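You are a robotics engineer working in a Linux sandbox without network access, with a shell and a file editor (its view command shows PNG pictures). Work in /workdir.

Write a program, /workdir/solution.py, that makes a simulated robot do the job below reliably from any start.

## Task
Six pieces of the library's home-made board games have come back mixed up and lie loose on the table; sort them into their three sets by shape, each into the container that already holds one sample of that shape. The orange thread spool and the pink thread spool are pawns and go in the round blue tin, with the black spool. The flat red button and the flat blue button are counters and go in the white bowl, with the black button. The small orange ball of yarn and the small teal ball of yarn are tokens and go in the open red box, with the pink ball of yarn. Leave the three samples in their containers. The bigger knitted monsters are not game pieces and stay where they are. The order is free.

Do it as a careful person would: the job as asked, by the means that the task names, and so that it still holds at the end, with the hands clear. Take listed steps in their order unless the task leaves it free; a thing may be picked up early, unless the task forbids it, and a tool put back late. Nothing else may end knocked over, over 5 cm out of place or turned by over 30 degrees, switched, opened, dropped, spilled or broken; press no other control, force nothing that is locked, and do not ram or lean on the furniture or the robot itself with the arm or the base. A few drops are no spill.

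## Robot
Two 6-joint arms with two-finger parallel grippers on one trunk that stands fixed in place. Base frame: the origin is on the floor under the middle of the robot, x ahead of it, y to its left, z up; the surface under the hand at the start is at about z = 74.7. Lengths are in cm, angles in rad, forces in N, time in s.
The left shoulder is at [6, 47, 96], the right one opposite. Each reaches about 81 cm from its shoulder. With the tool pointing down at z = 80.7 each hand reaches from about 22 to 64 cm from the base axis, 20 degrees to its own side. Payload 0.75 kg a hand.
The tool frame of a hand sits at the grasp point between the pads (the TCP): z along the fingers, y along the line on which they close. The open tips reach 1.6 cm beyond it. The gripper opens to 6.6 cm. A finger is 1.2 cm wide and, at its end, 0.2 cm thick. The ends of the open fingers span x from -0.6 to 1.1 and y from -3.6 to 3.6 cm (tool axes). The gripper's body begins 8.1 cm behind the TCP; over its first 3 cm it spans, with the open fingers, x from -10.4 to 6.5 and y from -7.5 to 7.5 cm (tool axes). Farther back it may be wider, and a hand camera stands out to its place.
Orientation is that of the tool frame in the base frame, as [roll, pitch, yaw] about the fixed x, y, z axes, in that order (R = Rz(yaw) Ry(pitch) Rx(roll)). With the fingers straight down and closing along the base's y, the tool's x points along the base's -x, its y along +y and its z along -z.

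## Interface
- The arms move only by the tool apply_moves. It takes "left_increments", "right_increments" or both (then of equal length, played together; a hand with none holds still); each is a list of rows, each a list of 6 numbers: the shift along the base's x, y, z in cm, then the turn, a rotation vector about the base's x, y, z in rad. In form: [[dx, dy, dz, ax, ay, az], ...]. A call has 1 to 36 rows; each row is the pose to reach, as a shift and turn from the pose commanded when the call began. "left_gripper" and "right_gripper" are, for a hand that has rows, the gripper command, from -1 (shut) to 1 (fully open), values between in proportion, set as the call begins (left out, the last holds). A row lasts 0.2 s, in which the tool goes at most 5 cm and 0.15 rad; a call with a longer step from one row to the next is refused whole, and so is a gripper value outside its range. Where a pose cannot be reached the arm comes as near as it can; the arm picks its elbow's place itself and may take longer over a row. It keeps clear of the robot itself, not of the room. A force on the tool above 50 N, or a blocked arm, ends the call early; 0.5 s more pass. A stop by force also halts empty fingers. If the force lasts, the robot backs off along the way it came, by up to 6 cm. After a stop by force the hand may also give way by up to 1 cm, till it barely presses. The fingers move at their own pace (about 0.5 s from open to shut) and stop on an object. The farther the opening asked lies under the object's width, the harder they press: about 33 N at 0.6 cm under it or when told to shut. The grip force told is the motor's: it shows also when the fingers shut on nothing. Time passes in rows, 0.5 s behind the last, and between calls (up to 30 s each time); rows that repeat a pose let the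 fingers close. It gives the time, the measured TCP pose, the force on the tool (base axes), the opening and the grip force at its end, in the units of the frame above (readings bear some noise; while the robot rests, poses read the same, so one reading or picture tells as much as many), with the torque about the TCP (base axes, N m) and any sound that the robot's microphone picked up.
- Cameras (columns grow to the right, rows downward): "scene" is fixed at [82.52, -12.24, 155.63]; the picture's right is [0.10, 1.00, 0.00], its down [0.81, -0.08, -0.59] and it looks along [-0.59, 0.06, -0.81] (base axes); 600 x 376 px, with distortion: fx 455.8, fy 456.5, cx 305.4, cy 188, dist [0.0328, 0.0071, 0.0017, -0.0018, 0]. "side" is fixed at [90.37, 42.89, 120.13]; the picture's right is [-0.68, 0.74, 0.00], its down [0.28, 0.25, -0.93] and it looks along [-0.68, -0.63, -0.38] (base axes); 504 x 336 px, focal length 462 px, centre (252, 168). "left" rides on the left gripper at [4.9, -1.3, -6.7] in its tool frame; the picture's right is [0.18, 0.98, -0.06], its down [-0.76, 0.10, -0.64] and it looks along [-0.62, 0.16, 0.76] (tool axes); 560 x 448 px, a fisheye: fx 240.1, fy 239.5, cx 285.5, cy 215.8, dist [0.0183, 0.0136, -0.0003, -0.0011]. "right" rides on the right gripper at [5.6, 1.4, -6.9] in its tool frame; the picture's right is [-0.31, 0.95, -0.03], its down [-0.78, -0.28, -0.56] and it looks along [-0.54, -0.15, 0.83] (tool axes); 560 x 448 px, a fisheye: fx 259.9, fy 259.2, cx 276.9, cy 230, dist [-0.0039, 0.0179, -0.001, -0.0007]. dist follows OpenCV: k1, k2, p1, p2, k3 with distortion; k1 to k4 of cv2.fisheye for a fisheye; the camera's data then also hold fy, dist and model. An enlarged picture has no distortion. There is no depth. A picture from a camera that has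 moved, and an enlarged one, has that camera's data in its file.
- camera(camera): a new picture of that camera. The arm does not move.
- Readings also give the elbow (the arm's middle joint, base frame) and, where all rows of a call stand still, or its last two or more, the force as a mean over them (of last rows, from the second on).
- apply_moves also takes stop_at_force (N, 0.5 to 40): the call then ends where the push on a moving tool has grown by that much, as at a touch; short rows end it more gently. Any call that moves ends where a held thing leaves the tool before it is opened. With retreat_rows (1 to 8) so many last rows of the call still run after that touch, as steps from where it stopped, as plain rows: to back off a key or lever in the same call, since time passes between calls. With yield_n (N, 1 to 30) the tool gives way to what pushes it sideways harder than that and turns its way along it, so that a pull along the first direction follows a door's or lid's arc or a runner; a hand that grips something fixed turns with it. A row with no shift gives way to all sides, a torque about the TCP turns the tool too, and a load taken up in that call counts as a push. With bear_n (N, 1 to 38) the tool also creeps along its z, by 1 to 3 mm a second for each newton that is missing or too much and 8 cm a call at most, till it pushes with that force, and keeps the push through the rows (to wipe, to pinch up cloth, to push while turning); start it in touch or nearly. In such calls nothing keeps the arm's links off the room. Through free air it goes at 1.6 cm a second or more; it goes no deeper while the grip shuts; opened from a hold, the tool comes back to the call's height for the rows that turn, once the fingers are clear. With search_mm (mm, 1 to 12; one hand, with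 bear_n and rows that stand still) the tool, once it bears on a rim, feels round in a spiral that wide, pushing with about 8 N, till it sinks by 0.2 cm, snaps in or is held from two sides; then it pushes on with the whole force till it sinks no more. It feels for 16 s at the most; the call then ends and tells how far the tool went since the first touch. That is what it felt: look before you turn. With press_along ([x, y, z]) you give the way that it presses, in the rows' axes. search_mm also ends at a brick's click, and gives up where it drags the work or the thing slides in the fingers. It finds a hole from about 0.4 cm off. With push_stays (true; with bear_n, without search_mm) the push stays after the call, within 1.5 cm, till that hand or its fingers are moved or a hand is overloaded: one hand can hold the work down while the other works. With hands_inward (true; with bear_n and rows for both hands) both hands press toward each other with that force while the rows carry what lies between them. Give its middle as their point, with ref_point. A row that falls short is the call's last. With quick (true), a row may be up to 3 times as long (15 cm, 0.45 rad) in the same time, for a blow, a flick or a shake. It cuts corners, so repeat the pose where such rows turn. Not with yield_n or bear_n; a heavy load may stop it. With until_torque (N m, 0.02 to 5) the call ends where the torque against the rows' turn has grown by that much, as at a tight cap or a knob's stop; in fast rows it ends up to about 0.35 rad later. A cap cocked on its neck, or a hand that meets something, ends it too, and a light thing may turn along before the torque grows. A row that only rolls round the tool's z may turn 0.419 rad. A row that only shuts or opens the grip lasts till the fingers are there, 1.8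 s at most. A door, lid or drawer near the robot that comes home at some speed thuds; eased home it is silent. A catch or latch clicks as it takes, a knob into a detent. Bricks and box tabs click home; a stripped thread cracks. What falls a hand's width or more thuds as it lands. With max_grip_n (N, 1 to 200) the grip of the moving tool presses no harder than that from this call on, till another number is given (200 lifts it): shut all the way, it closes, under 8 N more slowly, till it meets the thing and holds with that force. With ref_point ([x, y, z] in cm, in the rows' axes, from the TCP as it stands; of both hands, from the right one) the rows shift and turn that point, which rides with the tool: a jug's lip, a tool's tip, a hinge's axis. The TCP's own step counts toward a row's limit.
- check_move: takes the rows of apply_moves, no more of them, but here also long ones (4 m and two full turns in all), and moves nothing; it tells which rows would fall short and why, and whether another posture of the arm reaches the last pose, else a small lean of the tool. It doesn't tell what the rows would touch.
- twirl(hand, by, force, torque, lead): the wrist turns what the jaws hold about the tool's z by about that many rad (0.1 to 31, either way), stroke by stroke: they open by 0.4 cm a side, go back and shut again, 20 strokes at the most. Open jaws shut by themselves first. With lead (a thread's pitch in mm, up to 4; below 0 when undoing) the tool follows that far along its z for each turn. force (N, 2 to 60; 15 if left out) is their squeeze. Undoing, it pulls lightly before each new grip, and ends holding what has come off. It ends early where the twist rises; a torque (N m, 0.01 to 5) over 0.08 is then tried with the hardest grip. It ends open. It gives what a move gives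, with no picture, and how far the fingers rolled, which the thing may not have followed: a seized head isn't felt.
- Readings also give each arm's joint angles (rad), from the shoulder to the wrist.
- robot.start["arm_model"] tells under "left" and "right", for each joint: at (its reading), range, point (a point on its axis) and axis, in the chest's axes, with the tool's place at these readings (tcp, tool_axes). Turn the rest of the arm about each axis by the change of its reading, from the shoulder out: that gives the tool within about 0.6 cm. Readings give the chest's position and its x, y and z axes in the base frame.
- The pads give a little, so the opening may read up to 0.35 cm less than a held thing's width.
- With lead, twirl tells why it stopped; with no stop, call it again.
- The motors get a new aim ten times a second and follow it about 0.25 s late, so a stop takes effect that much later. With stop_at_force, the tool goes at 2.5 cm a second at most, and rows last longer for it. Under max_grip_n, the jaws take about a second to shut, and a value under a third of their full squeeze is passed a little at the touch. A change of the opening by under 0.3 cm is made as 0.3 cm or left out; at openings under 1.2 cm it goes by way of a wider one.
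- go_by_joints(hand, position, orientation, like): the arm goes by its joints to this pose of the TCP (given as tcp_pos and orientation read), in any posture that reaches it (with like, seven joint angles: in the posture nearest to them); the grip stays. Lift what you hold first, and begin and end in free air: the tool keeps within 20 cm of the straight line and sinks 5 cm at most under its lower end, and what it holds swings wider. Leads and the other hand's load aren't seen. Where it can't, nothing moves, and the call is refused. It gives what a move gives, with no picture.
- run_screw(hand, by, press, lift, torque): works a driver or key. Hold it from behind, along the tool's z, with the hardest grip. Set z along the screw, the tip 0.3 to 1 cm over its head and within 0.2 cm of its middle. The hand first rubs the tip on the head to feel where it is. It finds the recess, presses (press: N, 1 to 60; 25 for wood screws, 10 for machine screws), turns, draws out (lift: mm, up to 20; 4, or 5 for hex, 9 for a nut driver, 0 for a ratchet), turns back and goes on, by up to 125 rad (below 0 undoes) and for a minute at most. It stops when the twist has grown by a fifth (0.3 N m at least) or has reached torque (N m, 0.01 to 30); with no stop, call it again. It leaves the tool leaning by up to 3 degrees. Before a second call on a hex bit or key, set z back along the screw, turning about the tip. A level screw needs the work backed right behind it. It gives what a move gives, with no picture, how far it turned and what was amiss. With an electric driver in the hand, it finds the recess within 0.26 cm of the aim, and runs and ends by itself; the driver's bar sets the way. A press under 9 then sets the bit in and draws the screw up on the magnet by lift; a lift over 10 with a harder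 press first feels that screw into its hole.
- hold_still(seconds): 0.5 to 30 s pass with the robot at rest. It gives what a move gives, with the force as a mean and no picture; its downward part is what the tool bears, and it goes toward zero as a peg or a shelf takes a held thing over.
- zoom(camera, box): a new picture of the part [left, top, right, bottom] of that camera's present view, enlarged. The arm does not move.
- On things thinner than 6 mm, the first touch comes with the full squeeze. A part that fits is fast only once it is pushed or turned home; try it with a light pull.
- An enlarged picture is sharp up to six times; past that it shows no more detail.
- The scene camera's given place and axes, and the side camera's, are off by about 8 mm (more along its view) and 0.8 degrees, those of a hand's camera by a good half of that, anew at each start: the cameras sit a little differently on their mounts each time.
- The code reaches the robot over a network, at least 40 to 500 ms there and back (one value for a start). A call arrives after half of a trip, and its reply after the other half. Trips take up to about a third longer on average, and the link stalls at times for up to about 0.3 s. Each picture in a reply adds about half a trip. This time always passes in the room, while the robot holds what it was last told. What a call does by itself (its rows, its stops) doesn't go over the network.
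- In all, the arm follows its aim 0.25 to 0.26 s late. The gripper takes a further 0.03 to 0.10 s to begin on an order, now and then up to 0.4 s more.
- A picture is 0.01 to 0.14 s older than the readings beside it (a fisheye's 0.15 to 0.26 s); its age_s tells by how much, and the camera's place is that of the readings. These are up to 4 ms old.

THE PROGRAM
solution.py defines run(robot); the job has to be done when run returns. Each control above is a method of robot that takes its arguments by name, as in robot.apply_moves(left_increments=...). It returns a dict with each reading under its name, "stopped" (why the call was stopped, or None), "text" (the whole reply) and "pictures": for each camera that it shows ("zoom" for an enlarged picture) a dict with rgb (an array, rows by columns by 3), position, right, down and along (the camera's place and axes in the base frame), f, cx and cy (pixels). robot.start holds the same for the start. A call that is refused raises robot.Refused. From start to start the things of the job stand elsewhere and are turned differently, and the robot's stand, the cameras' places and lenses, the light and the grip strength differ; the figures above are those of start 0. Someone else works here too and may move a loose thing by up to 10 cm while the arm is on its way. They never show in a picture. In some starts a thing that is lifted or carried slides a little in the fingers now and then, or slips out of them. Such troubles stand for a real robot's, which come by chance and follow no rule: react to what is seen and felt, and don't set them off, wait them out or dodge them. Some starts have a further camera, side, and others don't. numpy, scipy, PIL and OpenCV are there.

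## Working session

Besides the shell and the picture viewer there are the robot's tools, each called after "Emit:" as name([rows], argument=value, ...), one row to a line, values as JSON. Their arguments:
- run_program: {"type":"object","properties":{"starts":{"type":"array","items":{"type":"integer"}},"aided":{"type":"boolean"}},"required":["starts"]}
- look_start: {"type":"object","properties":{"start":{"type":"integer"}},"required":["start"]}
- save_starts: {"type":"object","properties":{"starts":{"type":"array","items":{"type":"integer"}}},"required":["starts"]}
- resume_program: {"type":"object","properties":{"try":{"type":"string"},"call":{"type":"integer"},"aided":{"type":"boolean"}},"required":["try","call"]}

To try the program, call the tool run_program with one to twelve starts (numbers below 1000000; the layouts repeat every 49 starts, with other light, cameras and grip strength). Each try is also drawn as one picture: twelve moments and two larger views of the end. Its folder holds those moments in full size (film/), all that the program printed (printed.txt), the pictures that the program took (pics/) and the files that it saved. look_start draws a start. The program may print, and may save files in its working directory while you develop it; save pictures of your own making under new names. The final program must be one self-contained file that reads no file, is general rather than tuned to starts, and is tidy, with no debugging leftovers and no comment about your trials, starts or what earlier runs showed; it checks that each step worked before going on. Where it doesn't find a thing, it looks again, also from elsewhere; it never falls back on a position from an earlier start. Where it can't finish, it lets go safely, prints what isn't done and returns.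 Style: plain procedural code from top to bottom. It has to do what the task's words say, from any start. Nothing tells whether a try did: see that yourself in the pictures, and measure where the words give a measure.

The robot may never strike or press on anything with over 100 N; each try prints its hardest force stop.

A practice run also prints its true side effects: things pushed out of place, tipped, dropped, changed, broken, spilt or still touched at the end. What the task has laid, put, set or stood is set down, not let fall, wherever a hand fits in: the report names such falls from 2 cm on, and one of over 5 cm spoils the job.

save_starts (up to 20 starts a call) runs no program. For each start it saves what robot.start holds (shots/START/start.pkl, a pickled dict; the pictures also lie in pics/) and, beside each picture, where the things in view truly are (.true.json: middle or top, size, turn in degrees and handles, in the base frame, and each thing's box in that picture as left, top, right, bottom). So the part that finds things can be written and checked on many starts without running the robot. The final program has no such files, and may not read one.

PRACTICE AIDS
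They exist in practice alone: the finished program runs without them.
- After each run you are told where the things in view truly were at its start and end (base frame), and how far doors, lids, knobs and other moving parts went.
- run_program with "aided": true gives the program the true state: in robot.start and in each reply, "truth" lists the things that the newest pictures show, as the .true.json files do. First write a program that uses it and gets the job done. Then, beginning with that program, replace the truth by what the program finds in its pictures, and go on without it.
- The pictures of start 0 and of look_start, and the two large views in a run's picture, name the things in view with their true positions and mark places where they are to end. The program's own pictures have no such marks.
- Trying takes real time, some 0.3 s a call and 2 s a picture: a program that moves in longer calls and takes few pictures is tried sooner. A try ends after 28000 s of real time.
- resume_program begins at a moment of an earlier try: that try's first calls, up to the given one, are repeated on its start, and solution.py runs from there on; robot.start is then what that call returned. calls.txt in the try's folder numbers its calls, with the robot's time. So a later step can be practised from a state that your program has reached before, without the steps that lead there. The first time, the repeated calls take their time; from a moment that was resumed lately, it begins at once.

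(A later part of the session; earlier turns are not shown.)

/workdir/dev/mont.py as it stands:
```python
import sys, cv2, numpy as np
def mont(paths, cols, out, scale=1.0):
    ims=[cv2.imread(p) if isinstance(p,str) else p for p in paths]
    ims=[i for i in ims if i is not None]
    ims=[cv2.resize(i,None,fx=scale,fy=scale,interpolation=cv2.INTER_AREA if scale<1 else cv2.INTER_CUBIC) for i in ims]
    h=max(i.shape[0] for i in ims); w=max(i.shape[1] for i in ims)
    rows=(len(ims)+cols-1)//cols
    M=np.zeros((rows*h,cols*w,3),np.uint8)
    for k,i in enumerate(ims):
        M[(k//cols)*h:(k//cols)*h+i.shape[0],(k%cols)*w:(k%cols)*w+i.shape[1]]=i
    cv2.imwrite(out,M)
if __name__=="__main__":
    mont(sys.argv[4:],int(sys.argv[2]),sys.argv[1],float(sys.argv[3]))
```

```bash
cd /workdir && cat parts/f_plan.py parts/g_act.py; cat dev/build.sh; ls dev runs
```

```text
# ---------------------------------------------------------------- planning

def best_pose(arm, gaps, positions, rots, yaws, enough):
    """Index and worth of the candidate pose with the best mix of clearance, reach and ease."""
    reach = np.minimum(reach_margin(arm, positions, rots), reach_margin(arm, positions + 4 * UP, rots))
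    swing = np.abs(yaws - bearing(arm, positions.T))
    worth = np.minimum(gaps, enough) + 0.05 * gaps - 0.1 * swing - 0.15 * np.clip(2 - reach, 0, 2)
    worth[(reach < 0) | (swing > MAX_SWING)] = -np.inf
    index = np.argmax(worth)
    return index, worth[index]


def plan_grasp(world, arm, piece, lean):
    """Best grasp of a piece with the given lean."""
    shape = shape_of(piece["name"])
    if piece["axis"] is None:
        yaws = bearing(arm, piece["pos"]) + np.linspace(-MAX_SWING, MAX_SWING, 37)
    else:
        yaws = piece["axis"] + np.pi * np.arange(-2, 2)
    rots = np.array([orientation(yaw, lean) for yaw in yaws])
    raised = piece["pos"][2] - world["table"] - 1.0 if shape == "spool" and piece["axis"] is None else 0.0
    positions = piece["pos"] + UP * raised + rots[:, :, 2] * GRIP_DEPTH[shape]
    things, within = obstacles(world, piece["name"]), container_at(world, piece["pos"])
    plans = []
    for spare in (2.4, 1.6, 1.0):
        width = 2 * RADIUS[shape] + spare
        points = np.vstack([hand_points(arm, width)] + [finger_points(width - spare, side) for side in (-1, 1)])
        gaps = clearance(things, positions[:, None] + points @ rots.transpose(0, 2, 1), within)
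        index, worth = best_pose(arm, gaps, positions, rots, yaws, 0.4 + spare / 2)
        plans.append({"pos": positions[index], "rot": rots[index], "yaw": yaws[index], "lean": lean,
                      "width": width, "gap": gaps[index], "worth": worth - LEAN_COST[shape] * lean})
    return max(plans, key=lambda plan: plan["worth"])


def plan_release(world, arm, piece, grasp, goal):
    """Best pose in which to let a grasped piece go; goal is a container's kind or a point on the table."""
    shape = shape_of(piece["name"])
    kind = goal if isinstance(goal, str) else None
    centre = world["containers"][kind]["pos"] if kind else goal
    middle = (piece["pos"] - grasp["pos"]) @ grasp["rot"]
    load = middle + piece_points(piece) @ grasp["rot"]
    width = 2 * RADIUS[shape] + (0.7 if kind == "box" else 1.0 if kind else 2.0)
    floor = world["table"] + FLOOR.get(kind, 0.0)
    things = [thing for thing in obstacles(world, piece["name"]) if outside(thing, centre) < 2 * thing["height"] + 8]
    spots = np.zeros((1, 3))
    if kind == "bowl":
        floor += HEIGHT["button"] * sum(container_at(world, other["pos"]) == kind for other in world["pieces"].values())
        things = [thing for thing in things if thing["kind"] != "button"]
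    elif kind:
        spots = np.array([[side * out, across, 0] for side in (1, -1) for out in np.arange(3.0, 5.1, 0.25)
                          for across in (0, -1, 1)])
    turns = (world["containers"][kind]["yaw"] if kind else 0) + np.arange(-24, 19) * np.pi / 12
    turns = turns[np.abs(turns - bearing(arm, centre)) < MAX_SWING]
    plans = []
    for lean in LEANS:
        if abs(lean - grasp["lean"]) > (LEAN_CHANGE[shape] if kind or shape == "ball" else 0):
            continue
        yaws = np.repeat(turns, len(spots))
        rots = np.repeat([orientation(yaw, lean) for yaw in turns], len(spots), 0)
        positions = centre + np.vstack([spots @ turn(UP * yaw).T for yaw in turns]) - rots @ middle
        lowest = (rots[0] @ middle)[2] - HEIGHT[shape] / 2 if shape == "ball" else (load @ rots[0].T)[:, 2].min()
        hand, body = hand_points(arm, width) @ rots.transpose(0, 2, 1), load @ rots.transpose(0, 2, 1)
        for drop in (0.3, 0.7, 1.1, 1.5) if kind == "box" or piece["axis"] is not None else (0.3,):
            positions[:, 2] = floor + drop - lowest
            gaps = np.minimum(clearance(things, positions[:, None] + hand, kind),
                              clearance(things, positions[:, None] + body, kind) + (0.9 if shape == "ball" else 0.2))
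            index, worth = best_pose(arm, gaps, positions, rots, yaws, 1.3)
            plans.append({"pos": positions[index].copy(), "rot": rots[index], "yaw": yaws[index], "lean": lean,
                          "width": width, "gap": gaps[index], "middle": middle, "load": load, "drop": drop,
                          "worth": worth - 0.15 * lean - 0.1 * drop ** 2})
    return max(plans, key=lambda plan: plan["worth"])


def plan_transfer(world, arm, piece, goal):
    """Best grasp and release for one arm to bring a piece to goal, or None if it is out of reach."""
    shape = shape_of(piece["name"])
    grasps = [plan_grasp(world, arm, piece, lean) for lean in LEANS if lean <= GRASP_LEAN[shape]]
    grasps = sorted((grasp for grasp in grasps if grasp["worth"] > -1), key=lambda grasp: -grasp["worth"])
    plans = []
    for grasp in grasps[:1] if shape == "ball" else grasps:
        release = plan_release(world, arm, piece, grasp, goal)
        worth = min(grasp["worth"], release["worth"]) + 0.2 * (grasp["worth"] + release["worth"])
        if worth > -np.inf:
            plans.append({"arm": arm, "name": piece["name"], "goal": goal, "grasp": grasp, "release": release,
                          "worth": worth, "gap": min(grasp["gap"], release["gap"])})
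    return max(plans, key=lambda plan: plan["worth"], default=None)


def free_spot(world, name, arms):
    """A free place on the table, among the work, that the given arms reach well."""
    spots = grid(np.append(world["centre"][:2], world["table"]), 35, 1.0).reshape(-1, 3)
    area = cv2.convexHull(world["on table"])
    depth = np.array([cv2.pointPolygonTest(area, (x, y), True) for x, y, _ in spots])
    room = np.min([outside(thing, spots) - 0.35 * (top_of(thing) - world["table"])
                   for thing in obstacles(world, name)], 0)
    far = np.max([flat_distance(spots, arm["shoulder"]) for arm in arms], 0)
    worth = np.minimum(room, 4.5) - 0.4 * np.maximum(far - 56, 0) + 0.3 * np.minimum(depth, 4) - 100 * (depth < -0.5)
    return spots[np.argmax(worth)]


def plan_piece(world, name):
    """The next transfer of a piece: straight home, or else to where the other arm can take it."""
    piece, home = world["pieces"][name], HOME[shape_of(name)]
    plans = [plan_transfer(world, arm, piece, home) for arm in world["arms"]]
    direct = max(filter(None, plans), key=lambda plan: plan["worth"], default=None)
    if direct and (direct["release"]["gap"] > 0.4 or name in world["relayed"]):
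        return direct
    spot = free_spot(world, name, world["arms"])
    plans = [plan_transfer(world, arm, piece, spot) for arm in world["arms"]]
    return max(filter(None, plans), key=lambda plan: plan["worth"], default=direct)


# ---------------------------------------------------------------- picking and placing

def pick(world, plan):
    """Take a piece under visual control; returns the plan as carried out, or None if it isn't held."""
    arm, name = plan["arm"], plan["name"]
    shape = shape_of(name)
    make_room(world, arm)
    grasp, expected = plan["grasp"], world["pieces"][name]
    offset = grasp["pos"] - expected["pos"]
    hover = grasp["pos"] + 6.5 * UP
    hover[2] = max(hover[2], safe_height(world, arm, hover, grasp["rot"]))
    travel(world, arm, hover, grasp["yaw"], grasp["lean"], grasp["width"])
    for above in (3.0, 1.2, None) if shape == "button" else (3.0, None):
        if not note_pieces(world, take_view(world, arm["hand"]), expected["pos"], name):
            if not search_piece(world, name, expected["pos"]):
                del world["pieces"][name]
            return None
        piece = world["pieces"][name]
        if flat_distance(piece["pos"], expected["pos"]) > 1.5 or (piece["axis"] is None) != (expected["axis"] is None):
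            return None
        target = piece["pos"] + offset
        if above and not settle(world, arm, target + above * UP, grasp["rot"], 0.4):
            return None
    if not settle(world, arm, target + (0.6 * UP if shape == "button" else 0), grasp["rot"]):
        return None
    if shape == "button":
        touch_down(world, arm, 1.8)
    if not grip(world, arm, shape) or jaw_width(world, arm) < (0.5 if shape == "ball" else RADIUS[shape]):
        set_jaws(world, arm, grasp["width"])
        return None
    world["held"], arm["load"] = name, plan["release"]["load"]
    return {**plan, "piece": world["pieces"].pop(name), "grasp": {**grasp, "pos": target}}


def bring_over(world, plan):
    """Carry the held piece over its goal and check the goal's place; returns the release, or None."""
    arm, goal = plan["arm"], plan["goal"]
    release = plan_release(world, arm, plan["piece"], plan["grasp"], goal)
    for attempt in range(5):
        if release["worth"] == -np.inf:
            return None
        hover = np.append(release["pos"][:2], safe_height(world, arm, release["pos"], release["rot"]) + attempt)
        if not travel(world, arm, hover, release["yaw"], release["lean"]) or not holding(world, arm):
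            return None
        view = take_view(world, arm["hand"])
        if not isinstance(goal, str):
            note_pieces(world, view, goal)
            if plan_release(world, arm, plan["piece"], plan["grasp"], goal)["gap"] > release["gap"] - 0.5:
                return release
            goal = free_spot(world, plan["name"], world["arms"])
        else:
            old = world["containers"][goal]
            seen = locate_container(world, goal, [view], old["pos"], 12)
            if not seen:
                locate_container(world, goal, [take_view(world, camera) for camera in world["fixed"]], old["pos"], 14)
            new = world["containers"][goal]
            twist = abs((new["yaw"] - old["yaw"] + np.pi / 4) % (np.pi / 2) - np.pi / 4)
            if (seen or attempt > 1) and flat_distance(new["pos"], old["pos"]) < 1.2 and twist < 0.07:
                return {**release, "pos": release["pos"] + new["pos"] - old["pos"]}
        release = plan_release(world, arm, plan["piece"], plan["grasp"], goal)
    return None


def set_down(world, plan, release):
    """Lower the held piece, let it go and withdraw. True if it was still held when the jaws opened."""
    arm, pos, rot = plan["arm"], release["pos"], release["rot"]
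    kind = container_at(world, pos)
    to_touch = kind in ("tin", None) and release["drop"] < 0.5 and shape_of(plan["name"]) != "ball"
    start = pose(world, arm)[0][2] - pos[2]
    for above, tolerance in ((start - 1.0, 0.35), (0.5 * start, 0.3), (0.6 if to_touch else 0.0, 0.25)):
        if not settle(world, arm, pos + above * UP, leaned_into_reach(arm, pos + above * UP, rot), tolerance):
            break
    if not holding(world, arm) or pose(world, arm)[0][2] > pos[2] + 1.8:
        return False
    if to_touch:
        touch_down(world, arm, 1.7)
    set_jaws(world, arm, max(release["width"], jaw_width(world, arm) + 0.7))
    arm["load"] = None
    for above in (3.0, start + 1.5):
        move(world, arm, [(pos + above * UP, leaned_into_reach(arm, pos + above * UP, rot))], step=1.5, rest=2)
    return True


def transfer(world, plan):
    """Pick a piece, bring it to its goal and see where it has ended up."""
    plan = pick(world, plan)
    if plan is None:
        return
    arm, name = plan["arm"], plan["name"]
    goals = [plan["goal"]] * 2 + [free_spot(world, name, [arm]), plan["piece"]["pos"]]
    for goal in goals:
        release = bring_over(world, {**plan, "goal": goal})
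        if release and set_down(world, plan, release):
            place = release["pos"] + release["rot"] @ release["middle"] - UP * release["drop"]
            world["held"], world["pieces"][name] = None, {**plan["piece"], "pos": place}
            if not isinstance(goal, str):
                world["relayed"].add(name)
            set_jaws(world, arm, OPEN)
            if not note_pieces(world, take_view(world, arm["hand"]), place, name):
                search_piece(world, name, place)
            return
        if not grip(world, arm, shape_of(name)):
            break
    print(f"The {name} slipped from the fingers; looking for it.")
    world["held"] = arm["load"] = None
    search_piece(world, name, pose(world, arm)[0])


def unsorted(world):
    return [name for name in PIECES if name not in world["pieces"]
            or container_at(world, world["pieces"][name]["pos"]) != HOME[shape_of(name)]]


def sort_pieces(world):
    """Transfer pieces, the freest first, till all are home or their attempts are used up."""
    attempts = dict.fromkeys(PIECES, 0)
    while True:
        plans = []
        for name in sorted(unsorted(world), key=lambda name: attempts[name] // 3):
            if name in world["pieces"] and attempts[name] < MAX_ATTEMPTS and HOME[shape_of(name)] in world["containers"]:
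                plans += filter(None, [plan_piece(world, name)])
                if plans and plans[-1]["grasp"]["gap"] > 1.0 and isinstance(plans[-1]["goal"], str):
                    plans = plans[-1:]
                    break
        if not plans:
            return
        plan = max(plans, key=lambda plan: min(plan["grasp"]["gap"], 1.0))
        attempts[plan["name"]] += 1
        transfer(world, plan)


def run(robot):
    start = robot.start
    world = {"robot": robot, "reading": start, "table": TABLE_GUESS,
             "arms": [make_arm(start, hand) for hand in ("right", "left")],
             "fixed": {camera: np.zeros(6) for camera in ("scene", "side") if camera in start["pictures"]},
             "containers": {}, "pieces": {}, "held": None, "relayed": set()}
    survey(world)
    for kind in CONTAINERS:
        if kind not in world["containers"]:
            search_container(world, kind)
    for name in PIECES:
        if name not in world["pieces"]:
            search_piece(world, name, world["centre"])
    sort_pieces(world)
    for arm in world["arms"]:
        park(world, arm)
    left = unsorted(world)
    print("Not sorted: " + ", ".join(left) + "." if left else "All six pieces are sorted.")
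cd /workdir; cat parts/*.py > dev/sol.py; cat dev/sol.py dev/suffix.py | sed "s/^_TRICK = ''/_TRICK = '$2'/" > dev/soldev.py
if [ "$1" = clean ]; then cp dev/sol.py solution.py; elif [ "$1" = dev ]; then cp dev/soldev.py solution.py; fi
dev:
build.sh
calls.py
data.py
ed.py
geo.py
m1.png
mont.py
pnp.py
rl.py
see.py
sol.py
soldev.py
suffix.py
t_fing.py
t_inbox.py
t_model.py
t_mount.py
t_slide.py
t_start.py
t_survey.py
t_touch.py

runs:
002_start0
003_start0
004_start2
004_start4
004_start5
005_start0
006_start0
007_start0
007_start1
007_start2
008_start3
008_start4
008_start5
008_start6
008_start7
008_start8
009_start10
009_start11
009_start12
009_start13
009_start14
009_start15
009_start16
009_start17
009_start18
009_start19
009_start9
010_start49
010_start50
010_start62
010_start65
```

```bash
cd /workdir && cat dev/suffix.py dev/rl.py dev/see.py; cat runs/010_start65/printed.txt | cut -c1-220 | tail -80
```

```text
# ======== development harness
import pickle as _pk, traceback as _tb, time as _tm
np.set_printoptions(precision=2, suppress=True, linewidth=200)
_N = [0]
_TRICK = ''
_W = []; _SLIPPED = set()
def _slip(robot, k):
    if not _W or not _W[0]['held'] or _W[0]['held'] in _SLIPPED or _W[0]['held'].split()[1] not in _TRICK: return None
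    w = _W[0]; key = [x for x in k if x.endswith('increments')][0]; hand = key.split('_')[0]; rows = np.array(k[key])
    rng = np.random.default_rng(int(w['reading'][hand + '_tcp_pos'][0] * 1000))
    if len(rows) < 5 or not rows.any(): return None
    _SLIPPED.add(w['held']); i = int(rng.integers(0, max(1, int(len(rows) * 0.55))))
    robot.apply_moves(**{key: rows[:i + 1].tolist()})
    on = np.append(rows[i + 1, :3] - rows[i, :3], [0, 0, 0])
    if 'spool' in w['held']:
        t = np.append([0, 0, 0], read_pose(w['reading'], hand)[1][:, 1] * 0.14)
        robot.apply_moves(**{key: [(t * j).tolist() for j in (1, 2, 3, 4)]})
    robot.apply_moves(**{key: [(on * j).tolist() for j in (0.3, 0.6, 1)], hand + '_gripper': 0.2})
    r = robot.apply_moves(**{key: [(-t * j).tolist() for j in (1, 2, 3, 4, 4, 4)] if 'spool' in w['held'] else [[0] * 6] * 6, hand + '_gripper': -1})
    print('  FORCED SLIP', w['held'], 'row', i, 'of', len(rows), r[hand + '_tcp_pos'])
    return {**r, 'stopped': 'slip'}
class _Rec:
    def __init__(s, robot): s.r = robot; s.start = robot.start; s.Refused = robot.Refused; s.log = [('start', {}, robot.start)]
    def __getattr__(s, n):
        def f(**k):
            r = _slip(s.r, k) if n == 'apply_moves' and _TRICK else None
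            r = r or getattr(s.r, n)(**k); s.log.append((n, k, {**r, 'pictures': {c: {**p, 'rgb': None} for c, p in r.get('pictures', {}).items()}})); _N[0] = len(s.log) - 1
            extra = [l for l in r['text'].split('\n') if n == 'apply_moves' and not l.startswith(('t:', 'left_', 'right_', 'chest', 'left joints', 'right joints'))]
            if extra: print('  #%d !!' % _N[0], ' / '.join(extra)[:260])
            return r
        return f
def _wrap(name, before=None, after=None):
    g = globals(); f = g[name]
    def w(*a, **k):
        if before: print('#%d' % _N[0], name, before(*a, **k))
        r = f(*a, **k)
        if after: print('  #%d' % _N[0], name, after(r, *a, **k))
        return r
    g[name] = w
def _pl(p): return '%s yaw %.2f lean %.2f w %.1f gap %.2f' % (p['pos'], p['yaw'], p['lean'], p['width'], p['gap']) + (' drop %.1f' % p['drop'] if 'drop' in p else '')
def _pc(w, n): p = w['pieces'][n]; return '%s%s%s %.2f' % (n, p['pos'], '' if p['axis'] is None else ' LYING %.2f' % p['axis'], p.get('score', 0))
_wrap('survey', before=lambda w: _W.append(w), after=lambda r, w: 'table %.2f\n' % w['table'] + '\n'.join('   %s q %s t %s mount %s' % (a['hand'], np.degrees(a['error'][:6]), a['error'][6:], a['mount']['pos'] - a['given mount']['pos']) for a in w['arms']) + '\n   ' + '; '.join(_pc(w, n) for n in w['pieces'] if n in PIECES))
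_wrap('locate_container', after=lambda r, w, k, *a: '%s %s' % (k, r) + (' {pos} size {size:.2f} yaw {yaw:.2f} score {score:.2f}'.format(**w['containers'][k]) if r else ''))
_wrap('transfer', before=lambda w, p: 't=%.0f %s %s -> %s\n   grasp %s\n   release %s' % (w['reading']['t'], p['arm']['hand'], _pc(w, p['name']), p['goal'], _pl(p['grasp']), _pl(p['release'])))
_wrap('note_pieces', after=lambda r, w, v, c, n=None: _pc(w, n) if r else r)
_wrap('has_moved', after=lambda r, w, v, s, n: '%s %s %s %.2f %s' % (r, s['name'], s['pos'], s['score'], s['axis']))
_wrap('pick', after=lambda r, w, p: '%s width %.2f at %s' % (r is not None, jaw_width(w, p['arm']), pose(w, p['arm'])[0]))
_wrap('touch_down', after=lambda r, w, a, d: '%s h %.2f F %s' % (r, pose(w, a)[0][2] - w['table'], w['reading'][a['hand'] + '_force']))
_wrap('set_down', after=lambda r, w, p, rel: '%s %s' % (r, _pl(rel)))
_wrap('search_piece', before=lambda w, n, l: '%s %s' % (n, l), after=lambda r, *a: r)
_wrap('search_container', before=lambda w, k: k, after=lambda r, *a: r)
_settle = settle
def settle(w, a, pos, rot, *t):
    n = _N[0]; r = _settle(w, a, pos, rot, *t); p, R = pose(w, a)
    if not r or _N[0] - n > 2: print('  #%d settle' % _N[0], r, _N[0] - n, 'miss', p - pos, np.degrees(Rotation.from_matrix(R @ rot.T).as_rotvec()))
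    return r
_SNAP = []
_take = take_view
def take_view(w, camera, picture=None):
    v = _take(w, camera, picture); a = v['arm']
    _SNAP.append({'call': _N[0], 'camera': camera, 'pos': v['pos'], 'axes': v['axes'], 'width': v.get('width'), 'mount': a and a['mount'], 'load': a and a['load'], 'table': w['table'], 'held': w['held'],
                  'containers': {k: dict(c) for k, c in w['containers'].items()}, 'pieces': {k: dict(c) for k, c in w['pieces'].items()}, 'hand': a and pose(w, a)})
    return v
_run = run
def run(robot):
    rec = _Rec(robot); t0 = _tm.process_time()
    try: _run(rec)
    except Exception: print(_tb.format_exc())
    print('cpu %.0f' % (_tm.process_time() - t0)); print(' ' * 2500)
    _pk.dump(_SNAP, open('snap.pkl', 'wb'))
    if getattr(robot, 'replay', None) is not True: _pk.dump([(n, k, {**r, 'pictures': {c: {**p, 'rgb': None} for c, p in r.get('pictures', {}).items()}}) for n, k, r in rec.log], open('log.pkl', 'wb'))
"""Loading and replaying of logged runs."""
import pickle, glob, os, sys, numpy as np
from PIL import Image
def files(run):
    log=pickle.load(open(f'/workdir/runs/{run}/log.pkl','rb'))
    pics=sorted(glob.glob(f'/workdir/runs/{run}/pics/*.png'),key=lambda p:int(os.path.basename(p).split('_')[0]))
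    rest=[p for p in pics if not os.path.basename(p).startswith('000_')]
    for i,(n,k,r) in enumerate(log):
        for c,p in r['pictures'].items():
            p['file']=f'/workdir/runs/{run}/pics/000_{c}.png' if i==0 else rest.pop(0)
            assert p['file'].endswith(c+'.png')
    return log
def fill(r):
    return {**r,'pictures':{c:{**p,'rgb':np.array(Image.open(p['file']).convert('RGB'))} for c,p in r['pictures'].items()}}
class Replay:
    replay=True
    class Refused(Exception): pass
    def __init__(s,run):
        s.log=files(run); s.i=0
        st=int(run.split('start')[1].split('_')[0]); f=f'/workdir/shots/{st}/start.pkl'
        s.start=fill(s.log[0][2])
        if os.path.exists(f):
            for c,p in pickle.load(open(f,'rb'))['pictures'].items():
                if not np.array_equal(p['rgb'],s.start['pictures'][c]['rgb']): print('start picture differs',c)
    def __getattr__(s,n):
        def f(**k):
            s.i+=1; assert s.log[s.i][0]==n,(s.i,n); return fill(s.log[s.i][2])
        return f
def replay(run):
    src=open(f'/workdir/runs/{run}/solution.py').read().split('# ======== development harness')[0]+open('/workdir/dev/suffix.py').read()
    g={}; exec(src,g); os.chdir(f'/workdir/runs/{run}'); g['run'](Replay(run))
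def views(run,S,after_survey=True):
    """Yields (snapshot, view, reply) with the views as the program had placed them, masked by module S."""
    log=files(run)
    for s in pickle.load(open(f'/workdir/runs/{run}/snap.pkl','rb')):
        if after_survey and not s['containers']: continue
        r=fill(log[s['call']][2]); p=r['pictures'][s['camera']]; s['file']=p['file']
        v=S.make_view(p); v.update(pos=s['pos'],axes=s['axes'],width=s['width'],camera=s['camera'])
        if s['mount']: v['clear']=S.past_the_hand(v,s['mount'],s['load'])
        yield s,v,r
if __name__=='__main__':
    replay(sys.argv[1])
"""see.py run:call[,call] ... -> montage /tmp/m.png"""
import sys; sys.path.insert(0,'/workdir/dev')
import rl, numpy as np, cv2
from PIL import Image
from mont import mont
ims=[]
for a in sys.argv[1:]:
    run,calls=a.split(':'); log=rl.files(run)
    for c in map(int,calls.split(',')):
        for p in log[c][2]['pictures'].values():
            im=np.array(Image.open(p['file']).convert('RGB')); cv2.putText(im,f'{run} {c}',(3,14),0,0.5,(255,255,0),1); ims.append(im[...,::-1].copy())
k=1 if len(ims)<=4 else 0.85 if len(ims)<=6 else 0.65
mont([cv2.resize(i,None,fx=k,fy=k,interpolation=cv2.INTER_AREA) for i in ims],2 if len(ims)in(2,4) else 3 if len(ims)<=6 else 4,'/tmp/m.png')
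#231 search_piece red button [48.83  5.88 80.08]
  #237 note_pieces False
  #240 note_pieces False
  #243 note_pieces False
  #246 note_pieces False
  #249 note_pieces False
  #254 note_pieces False
  #259 note_pieces False
  #262 note_pieces False
  #265 note_pieces False
  #268 note_pieces False
  #271 note_pieces False
  #276 has_moved True red button [ 30.78 -15.63  74.3 ] 0.92 None
  #276 note_pieces red button[ 30.78 -15.63  74.3 ] 0.92
  #276 search_piece True
#276 transfer t=472 right red button[ 30.78 -15.63  74.3 ] 0.92 -> bowl
   grasp [ 30.78 -15.63  74.2 ] yaw 1.03 lean 0.00 w 4.6 gap 2.12
   release [48.73  5.89 76.09] yaw 0.79 lean 0.48 w 3.2 gap 0.72 drop 0.3
  #279 note_pieces red button[ 30.77 -15.58  74.3 ] 1.00
  #281 note_pieces red button[ 30.78 -15.55  74.3 ] 1.00
  #283 note_pieces red button[ 30.77 -15.55  74.3 ] 1.00
  #288 touch_down True h 0.07 F [-6.2, -6.0, 9.7]
  #289 pick True width 3.02 at [ 30.88 -15.76  74.21]
The red button slipped from the fingers; looking for it.
#293 search_piece red button [48.89  6.   81.04]
  #299 note_pieces False
  #302 note_pieces False
  #305 note_pieces False
  #308 note_pieces False
  #311 note_pieces False
  #316 note_pieces False
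  #321 note_pieces False
  #324 note_pieces False
  #327 note_pieces False
  #330 note_pieces False
  #333 note_pieces False
  #338 has_moved True red button [ 30.65 -15.58  74.3 ] 0.87 None
  #338 note_pieces red button[ 30.65 -15.58  74.3 ] 0.87
  #338 search_piece True
#338 transfer t=573 left blue button[28.65  9.29 74.3 ] 0.76 -> bowl
   grasp [28.65  9.29 74.2 ] yaw -1.03 lean 0.00 w 4.6 gap 3.00
   release [48.71  5.85 75.73] yaw -0.79 lean 0.12 w 3.2 gap 1.26 drop 0.3
  #343 note_pieces blue button[28.63  9.29 74.3 ] 0.95
  #345 note_pieces blue button[28.68  9.29 74.3 ] 0.98
  #347 note_pieces blue button[28.68  9.27 74.3 ] 1.00
  #353 touch_down True h 0.11 F [-4.1, 5.6, 13.4]
  #354 pick True width 2.05 at [28.83  9.05 74.23]
  FORCED SLIP blue button row 4 of 12 [38.3, 7.67, 83.14]
The blue button slipped from the fingers; looking for it.
#357 search_piece blue button [37.97  7.22 81.6 ]
  #361 has_moved True blue button [36.67  7.91 74.3 ] 0.79 None
  #361 note_pieces blue button[36.67  7.91 74.3 ] 0.79
  #361 search_piece True
#361 transfer t=608 left blue button[36.67  7.91 74.3 ] 0.79 -> bowl
   grasp [36.67  7.91 74.2 ] yaw -0.91 lean 0.00 w 4.6 gap 2.45
   release [48.71  5.85 75.73] yaw -0.79 lean 0.12 w 3.2 gap 1.25 drop 0.3
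  #364 note_pieces blue button[36.67  7.9  74.3 ] 0.96
  #367 note_pieces blue button[36.69  7.9  74.3 ] 0.99
  #369 note_pieces blue button[36.67  7.88 74.3 ] 0.99
  #374 touch_down True h 0.15 F [-7.4, 9.2, 7.5]
  #375 pick True width 2.05 at [36.68  8.07 74.28]
  #379 locate_container bowl True [48.55  5.76 74.13] size 5.16 yaw 0.00 score 0.55
  #385 set_down True [48.56  5.75 75.73] yaw -0.79 lean 0.12 w 3.2 gap 1.25 drop 0.3
  #387 note_pieces blue button[48.74  5.63 75.05] 1.00
#387 transfer t=638 right red button[ 30.65 -15.58  74.3 ] 0.87 -> bowl
   grasp [ 30.65 -15.58  74.2 ] yaw 1.03 lean 0.00 w 4.6 gap 2.23
   release [48.58  5.79 76.44] yaw 0.79 lean 0.48 w 3.2 gap 0.83 drop 0.3
  #392 note_pieces red button[ 30.66 -15.56  74.3 ] 1.00
  #395 note_pieces red button[ 30.68 -15.56  74.3 ] 1.00
  #397 note_pieces red button[ 30.67 -15.56  74.3 ] 1.00
  #400 settle True 3 miss [ 0.07  0.11 -0.18] [ 0.24 -0.11 -0.19]
  #404 touch_down True h 0.08 F [-3.7, -4.2, 5.8]
  #405 pick True width 2.05 at [ 30.78 -15.39  74.22]
  #409 locate_container bowl True [48.55  5.86 74.13] size 5.16 yaw 0.00 score 0.50
  #415 settle True 3 miss [ 0.02 -0.07 -0.27] [-0.11 -0.18 -0.01]
  #418 set_down True [48.58  5.89 76.44] yaw 0.79 lean 0.48 w 3.2 gap 0.83 drop 0.3
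  #420 note_pieces red button[48.63  5.77 75.05] 0.98
Not sorted: orange spool, pink spool.
cpu 51
                                                                                                                                                                                                                            
```

```bash
cd /workdir && cat runs/010_start65/printed.txt | cut -c1-200 | head -135
```

```text
#0 survey None
  #44 locate_container box True [ 48.3  -11.34  74.13] size 6.54 yaw 0.10 score 0.80
  #44 locate_container tin True [44.7  23.56 74.13] size 7.46 yaw 0.00 score 0.77
  #44 locate_container bowl True [48.7   5.86 74.13] size 5.16 yaw 0.00 score 0.70
  #44 survey table 74.13
   right q [ 0.33  0.36 -0.49 -2.09  1.83  0.58] t [ 0.14  0.14 -0.14] mount [ 0.42  0.13 -0.17]
   left q [-0.16 -0.11 -0.16  1.76 -0.98 -1.53] t [-0.18 -0.03 -0.1 ] mount [-0.14  0.53 -0.2 ]
   blue button[28.68  9.26 74.3 ] 0.91; orange ball[37.91 -6.79 75.58] 1.00; teal ball[37.53  9.28 75.58] 1.00; red button[ 31.07 -15.74  74.3 ] 0.87; pink spool[34.78 -0.48 76.03] 0.98; orange spool[
#44 transfer t=63 left orange spool[29.87 25.2  76.15] 0.99 -> tin
   grasp [30.19 25.21 76.56] yaw 0.03 lean 0.48 w 5.3 gap 3.00
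   release [49.02 23.56 77.28] yaw 0.00 lean 0.48 w 3.9 gap 1.30 drop 0.3
  #47 note_pieces orange spool[29.93 25.12 76.08] 0.98
  #50 note_pieces orange spool[29.98 25.12 76.13] 0.96
  #53 settle True 3 miss [-0.09  0.01 -0.06] [ 0.23 -0.05 -0.  ]
  #54 pick True width 2.45 at [30.27 25.   76.47]
  FORCED SLIP orange spool row 3 of 11 [35.25, 24.59, 88.29]
  #56 !! heard: thud, thud
The orange spool slipped from the fingers; looking for it.
#57 search_piece orange spool [35.4  24.14 86.61]
  #60 note_pieces False
  #63 note_pieces False
  #66 note_pieces False
  #69 note_pieces False
  #72 note_pieces False
  #75 note_pieces False
  #78 note_pieces False
  #81 note_pieces False
  #84 note_pieces False
  #87 note_pieces False
  #90 note_pieces False
  #95 has_moved False pink spool [34.55 -0.26 75.58] 0.65 1.5707963267948966
  #95 note_pieces False
  #98 has_moved False orange spool [ 63.02 -16.94  75.58] 0.74 2.0943951023931953
  #98 note_pieces False
  #101 has_moved False blue button [ 59.92 -21.33  74.3 ] 0.77 None
  #101 has_moved False orange spool [ 63.19 -16.2   75.58] 0.70 0.7853981633974483
  #101 note_pieces False
  #101 search_piece False
#101 transfer t=165 left pink spool[34.99 -0.55 76.03] 0.95 -> tin
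   grasp [35.12 -0.76 76.27] yaw -1.02 lean 0.36 w 5.3 gap 3.00
   release [48.16 21.56 77.12] yaw -0.52 lean 0.36 w 3.9 gap 1.37 drop 0.3
  #106 note_pieces pink spool[34.79 -0.64 76.08] 0.96
  #109 note_pieces pink spool[34.82 -0.59 76.03] 1.00
  #111 pick True width 2.40 at [34.9  -0.81 76.35]
  FORCED SLIP pink spool row 6 of 15 [41.12, 9.33, 87.56]
The pink spool slipped from the fingers; looking for it.
#114 search_piece pink spool [41.19  8.63 86.13]
  #118 has_moved True teal ball [34.51  9.51 75.58] 1.00 None
  #118 has_moved False pink spool [38.53 16.28 75.58] 0.74 2.6179938779914944
  #118 note_pieces False
  #121 has_moved True pink spool [38.44 16.33 75.58] 0.76 2.356194490192345
  #121 note_pieces pink spool[38.44 16.33 75.58] LYING 2.36 0.76
  #121 search_piece True
#121 transfer t=200 right orange ball[37.88 -6.83 75.58] 0.98 -> box
   grasp [38.06 -6.83 74.85] yaw 0.01 lean 0.24 w 5.6 gap 1.94
   release [ 51.37 -11.03  76.53] yaw 0.10 lean 0.12 w 3.9 gap 1.09 drop 1.5
  #126 note_pieces orange ball[37.96 -6.73 75.58] 0.90
  #129 note_pieces orange ball[37.95 -6.77 75.58] 0.87
  #131 pick True width 1.55 at [38.17 -6.75 74.81]
  FORCED SLIP orange ball row 0 of 7 [37.54, -7.03, 78.56]
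  #137 locate_container box True [ 48.3  -11.34  74.13] size 6.54 yaw 0.10 score 0.54
  #143 set_down True [ 51.37 -11.03  76.53] yaw 0.10 lean 0.12 w 3.9 gap 1.09 drop 1.5
  #145 has_moved False orange spool [ 64.12 -16.94  75.58] 0.69 0.7853981633974483
  #145 note_pieces orange ball[ 50.45 -10.79  75.78] 0.83
#145 transfer t=246 right teal ball[34.48  9.52 75.58] 0.99 -> box
   grasp [34.68  9.69 74.87] yaw 0.72 lean 0.36 w 5.6 gap 2.95
   release [ 48.61 -14.41  76.53] yaw -1.47 lean 0.12 w 3.9 gap 1.04 drop 1.5
  #148 note_pieces teal ball[34.62  9.7  75.58] 0.98
  #150 note_pieces teal ball[34.67  9.69 75.58] 0.97
  #153 settle True 3 miss [ 0.12 -0.1  -0.17] [ 0.18 -0.09 -0.43]
  #154 pick True width 1.45 at [34.97  9.73 74.69]
  FORCED SLIP teal ball row 2 of 26 [35.66, 8.62, 81.38]
The teal ball slipped from the fingers; looking for it.
#157 search_piece teal ball [36.05  8.42 79.4 ]
  #163 has_moved True teal ball [35.09  9.11 75.58] 1.00 None
  #163 note_pieces teal ball[35.09  9.11 75.58] 1.00
  #163 search_piece True
#163 transfer t=285 right teal ball[35.09  9.11 75.58] 1.00 -> box
   grasp [35.29  9.28 74.87] yaw 0.71 lean 0.36 w 5.6 gap 3.00
   release [ 48.61 -14.41  76.53] yaw -1.47 lean 0.12 w 3.9 gap 1.04 drop 1.5
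  #168 note_pieces teal ball[35.16  9.24 75.58] 0.97
  #170 note_pieces teal ball[35.16  9.26 75.58] 0.98
  #173 settle True 3 miss [ 0.15  0.06 -0.36] [ 0.25 -0.17 -0.16]
  #174 pick True width 1.57 at [34.99  9.65 74.48]
  #178 locate_container box True [ 46.95 -11.34  74.13] size 6.54 yaw 0.10 score 0.53
  #181 locate_container box True [ 46.95 -11.34  74.13] size 6.54 yaw 0.10 score 0.58
  #185 settle True 3 miss [-0.14 -0.08 -0.31] [-0.37  0.38 -0.26]
  #190 set_down True [ 47.26 -14.41  76.53] yaw -1.47 lean 0.12 w 3.9 gap 1.04 drop 1.5
  #192 has_moved False orange spool [ 38.65 -23.07  75.58] 0.67 1.3089969389957472
  #192 note_pieces teal ball[ 46.79 -14.75  75.78] 0.98
#192 transfer t=335 right red button[ 30.88 -15.72  74.3 ] 0.85 -> bowl
   grasp [ 30.88 -15.72  74.2 ] yaw 1.03 lean 0.00 w 4.6 gap 2.03
   release [48.73  5.89 76.09] yaw 0.79 lean 0.48 w 3.2 gap 0.72 drop 0.3
  #195 note_pieces red button[ 30.98 -15.7   74.3 ] 1.00
  #198 note_pieces red button[ 31.06 -15.67  74.3 ] 1.00
  #200 note_pieces red button[ 31.08 -15.68  74.3 ] 1.00
  #206 touch_down True h 0.08 F [-4.6, -7.9, 9.8]
  #207 pick True width 3.38 at [ 30.99 -15.57  74.19]
  FORCED SLIP red button row 2 of 16 [33.0, -11.63, 84.89]
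The red button slipped from the fingers; looking for it.
#210 search_piece red button [ 33.   -12.25  83.02]
  #214 has_moved True red button [ 30.76 -15.57  74.3 ] 0.93 None
  #214 note_pieces red button[ 30.76 -15.57  74.3 ] 0.93
  #214 search_piece True
#214 transfer t=372 right red button[ 30.76 -15.57  74.3 ] 0.93 -> bowl
   grasp [ 30.76 -15.57  74.2 ] yaw 1.03 lean 0.00 w 4.6 gap 2.14
   release [48.73  5.89 76.09] yaw 0.79 lean 0.48 w 3.2 gap 0.72 drop 0.3
  #217 note_pieces red button[ 30.73 -15.58  74.3 ] 1.00
  #219 note_pieces red button[ 30.74 -15.59  74.3 ] 1.00
  #221 note_pieces red button[ 30.76 -15.55  74.3 ] 1.00
  #226 touch_down True h 0.07 F [-8.3, -8.1, 6.8]
  #227 pick True width 3.10 at [ 30.9  -15.87  74.21]
The red button slipped from the fingers; looking for it.
#231 search_piece red button [48.83  5.88 80.08]
  #237 note_pieces False
  #240 note_pieces False
  #243 note_pieces False
  #246 note_pieces False
  #249 note_pieces False
  #254 note_pieces False
  #259 note_pieces False
  #262 note_pieces False
  #265 note_pieces False
  #268 note_pieces False
  #271 note_pieces False
  #276 has_moved True red button [ 30.78 -15.63  74.3 ] 0.92 None
  #276 note_pieces red button[ 30.78 -15.63  74.3 ] 0.92
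  #276 search_piece True
#276 transfer t=472 right red button[ 30.78 -15.63  74.3 ] 0.92 -> bowl
   grasp [ 30.78 -15.63  74.2 ] yaw 1.03 lean 0.00 w 4.6 gap 2.12
   release [48.73  5.89 76.09] yaw 0.79 lean 0.48 w 3.2 gap 0.72 drop 0.3
  #279 note_pieces red button[ 30.77 -15.58  74.3 ] 1.00
  #281 note_pieces red button[ 30.78 -15.55  74.3 ] 1.00
  #283 note_pieces red button[ 30.77 -15.55  74.3 ] 1.00
  #288 touch_down True h 0.07 F [-6.2, -6.0, 9.7]
```

```bash
cd /workdir && cat dev/calls.py; python3 dev/calls.py 010_start65 283 293; grep -h "pick True" runs/00[89]*/printed.txt runs/010*/printed.txt | awk '{print $5}' | sort -n | tr '\n' ' '
```

```text
import sys; sys.path.insert(0,'/workdir/dev')
import rl, numpy as np
np.set_printoptions(precision=2,suppress=True,linewidth=220)
log=rl.files(sys.argv[1]); names=sys.argv[4:]
for i in range(int(sys.argv[2]),int(sys.argv[3])+1):
    n,k,r=log[i]
    if n=='apply_moves':
        h=[x for x in k if x.endswith('increments')][0].split('_')[0]; rows=np.array(k[h+'_increments'])
        print(i,h[0],len(rows),rows[-1][:3],'->',r[h+'_tcp_pos'],r[h+'_orientation'],'w',r[h+'_width'],r[h+'_force'],r['stopped'] or '',[t['centre'] for t in r.get('truth',[]) if t['name'] in names])
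    else: print(i,n,[t['centre'] for t in r.get('truth',[]) if t['name'] in names])
283 camera []
284 r 2 [ 0.13 -0.01 -0.61] -> [30.95, -14.96, 76.66] [3.124, 0.031, -2.136] w 4.6 [1.4, 2.8, 5.4]  []
285 r 2 [-0.  -0.  -0.3] -> [30.97, -14.93, 76.44] [3.124, 0.035, -2.138] w 4.6 [2.4, 2.8, 5.4]  []
286 r 2 [-0.02 -0.03 -0.3 ] -> [30.87, -15.07, 76.06] [3.122, 0.026, -2.138] w 4.6 [-4.1, -6.8, 4.9]  []
287 r 2 [ 0.08  0.11 -0.3 ] -> [30.89, -15.07, 76.05] [3.122, 0.026, -2.138] w 4.58 [-6.3, -6.4, 13.4]  []
288 r 1 [0.   0.   0.25] -> [30.89, -15.08, 76.05] [3.122, 0.026, -2.138] w 4.58 [-6.2, -6.0, 9.7]  []
289 r 7 [0. 0. 0.] -> [31.0, -15.14, 76.06] [3.128, 0.026, -2.133] w 3.02 [3.5, 4.4, 11.2]  []
290 r 3 [-0.   -0.    4.07] -> [30.47, -15.65, 78.54] [3.121, -0.007, -2.131] w 0.0 [-3.9, -4.5, -7.9]  []
291 r 17 [17.85 21.59  5.94] -> [48.63, 6.44, 84.63] [3.114, 0.529, -2.391] w 0.0 [-21.8, -27.0, 0.5]  []
292 r 3 [-0.24 -0.54 -1.83] -> [48.57, 6.0, 83.15] [3.101, 0.51, -2.379] w 0.0 [5.2, 7.7, 4.1]  []
293 r 7 [0. 0. 0.] -> [48.57, 6.0, 83.15] [3.101, 0.51, -2.379] w 0.0 [4.7, 7.3, 3.9]  []
1.32 1.37 1.38 1.38 1.39 1.39 1.39 1.40 1.40 1.43 1.43 1.44 1.45 1.48 1.49 1.50 1.50 1.51 1.51 1.51 1.53 1.53 1.54 1.54 1.55 1.55 1.56 1.57 1.57 1.58 1.58 1.59 1.59 1.59 1.60 1.60 1.60 1.60 1.61 1.62 1.62 1.62 1.66 1.66 1.73 1.77 1.77 1.82 2.03 2.03 2.03 2.03 2.03 2.04 2.04 2.04 2.04 2.04 2.04 2.04 2.04 2.04 2.04 2.04 2.05 2.05 2.05 2.05 2.05 2.05 2.05 2.05 2.05 2.05 2.05 2.05 2.05 2.05 2.05 2.05 2.05 2.05 2.05 2.05 2.05 2.05 2.05 2.06 2.06 2.06 2.06 2.06 2.07 2.08 2.08 2.08 2.09 2.09 2.11 2.13 2.13 2.14 2.18 2.19 2.22 2.22 2.23 2.25 2.25 2.28 2.39 2.40 2.40 2.41 2.42 2.45 2.46 2.46 2.47 2.51 2.52 2.53 2.55 2.56 2.56 2.56 2.57 2.57 2.58 2.58 2.59 2.59 2.60 2.62 2.63 2.69 2.70 2.75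 2.77 2.86 3.02 3.10 3.38 
```

```bash
cd /workdir && cat > dev/t_grip.py <<'E'
import sys,glob,os; sys.path.insert(0,'/workdir/dev')
import pickle, numpy as np
np.set_printoptions(precision=2,suppress=True,linewidth=220)
for d in sorted(sum([glob.glob('/workdir/runs/%s*'%a) for a in sys.argv[1:]],[])):
    if not os.path.exists(d+'/log.pkl'): continue
    log=pickle.load(open(d+'/log.pkl','rb')); txt=open(d+'/printed.txt').read().split('\n')
    names={}
    for l in txt:
        if ' transfer t=' in l: names[int(l.split()[0][1:])]=' '.join(l.split('[')[0].split()[4:6])
    for i,(n,k,r) in enumerate(log):
        if n=='apply_moves' and 'max_grip_n' in k:
            h=[x for x in k if x.endswith('increments')][0].split('_')[0]
            nm=names[max(j for j in names if j<i)]
            if log[i-1][2][h+'_width']<3.5: continue
            print(os.path.basename(d),i,h[0],nm.ljust(13),'w',[log[j][2][h+'_width'] for j in range(i-1,i+5)],'gf',[log[j][2][h+'_grasp_force'] for j in range(i,i+3)],'Fz',[log[j][2][h+'_force'][2] for j in range(i-3,i+1)])
E
python3 dev/t_grip.py 008 009 010 | sort -k5,5 -s | cut -c1-190 | grep -v ball
```

```text
Traceback (most recent call last):
  File "/workdir/dev/t_grip.py", line 15, in <module>
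    print(os.path.basename(d),i,h[0],nm.ljust(13),'w',[log[j][2][h+'_width'] for j in range(i-1,i+5)],'gf',[log[j][2][h+'_grasp_force'] for j in range(i,i+3)],'Fz',[log[j][2][h+'_force'][2] for j in range(i-3,i+1)])
                                                       ~~~~~~~~~^^^^^^^^^^^^
KeyError: 'left_width'
```

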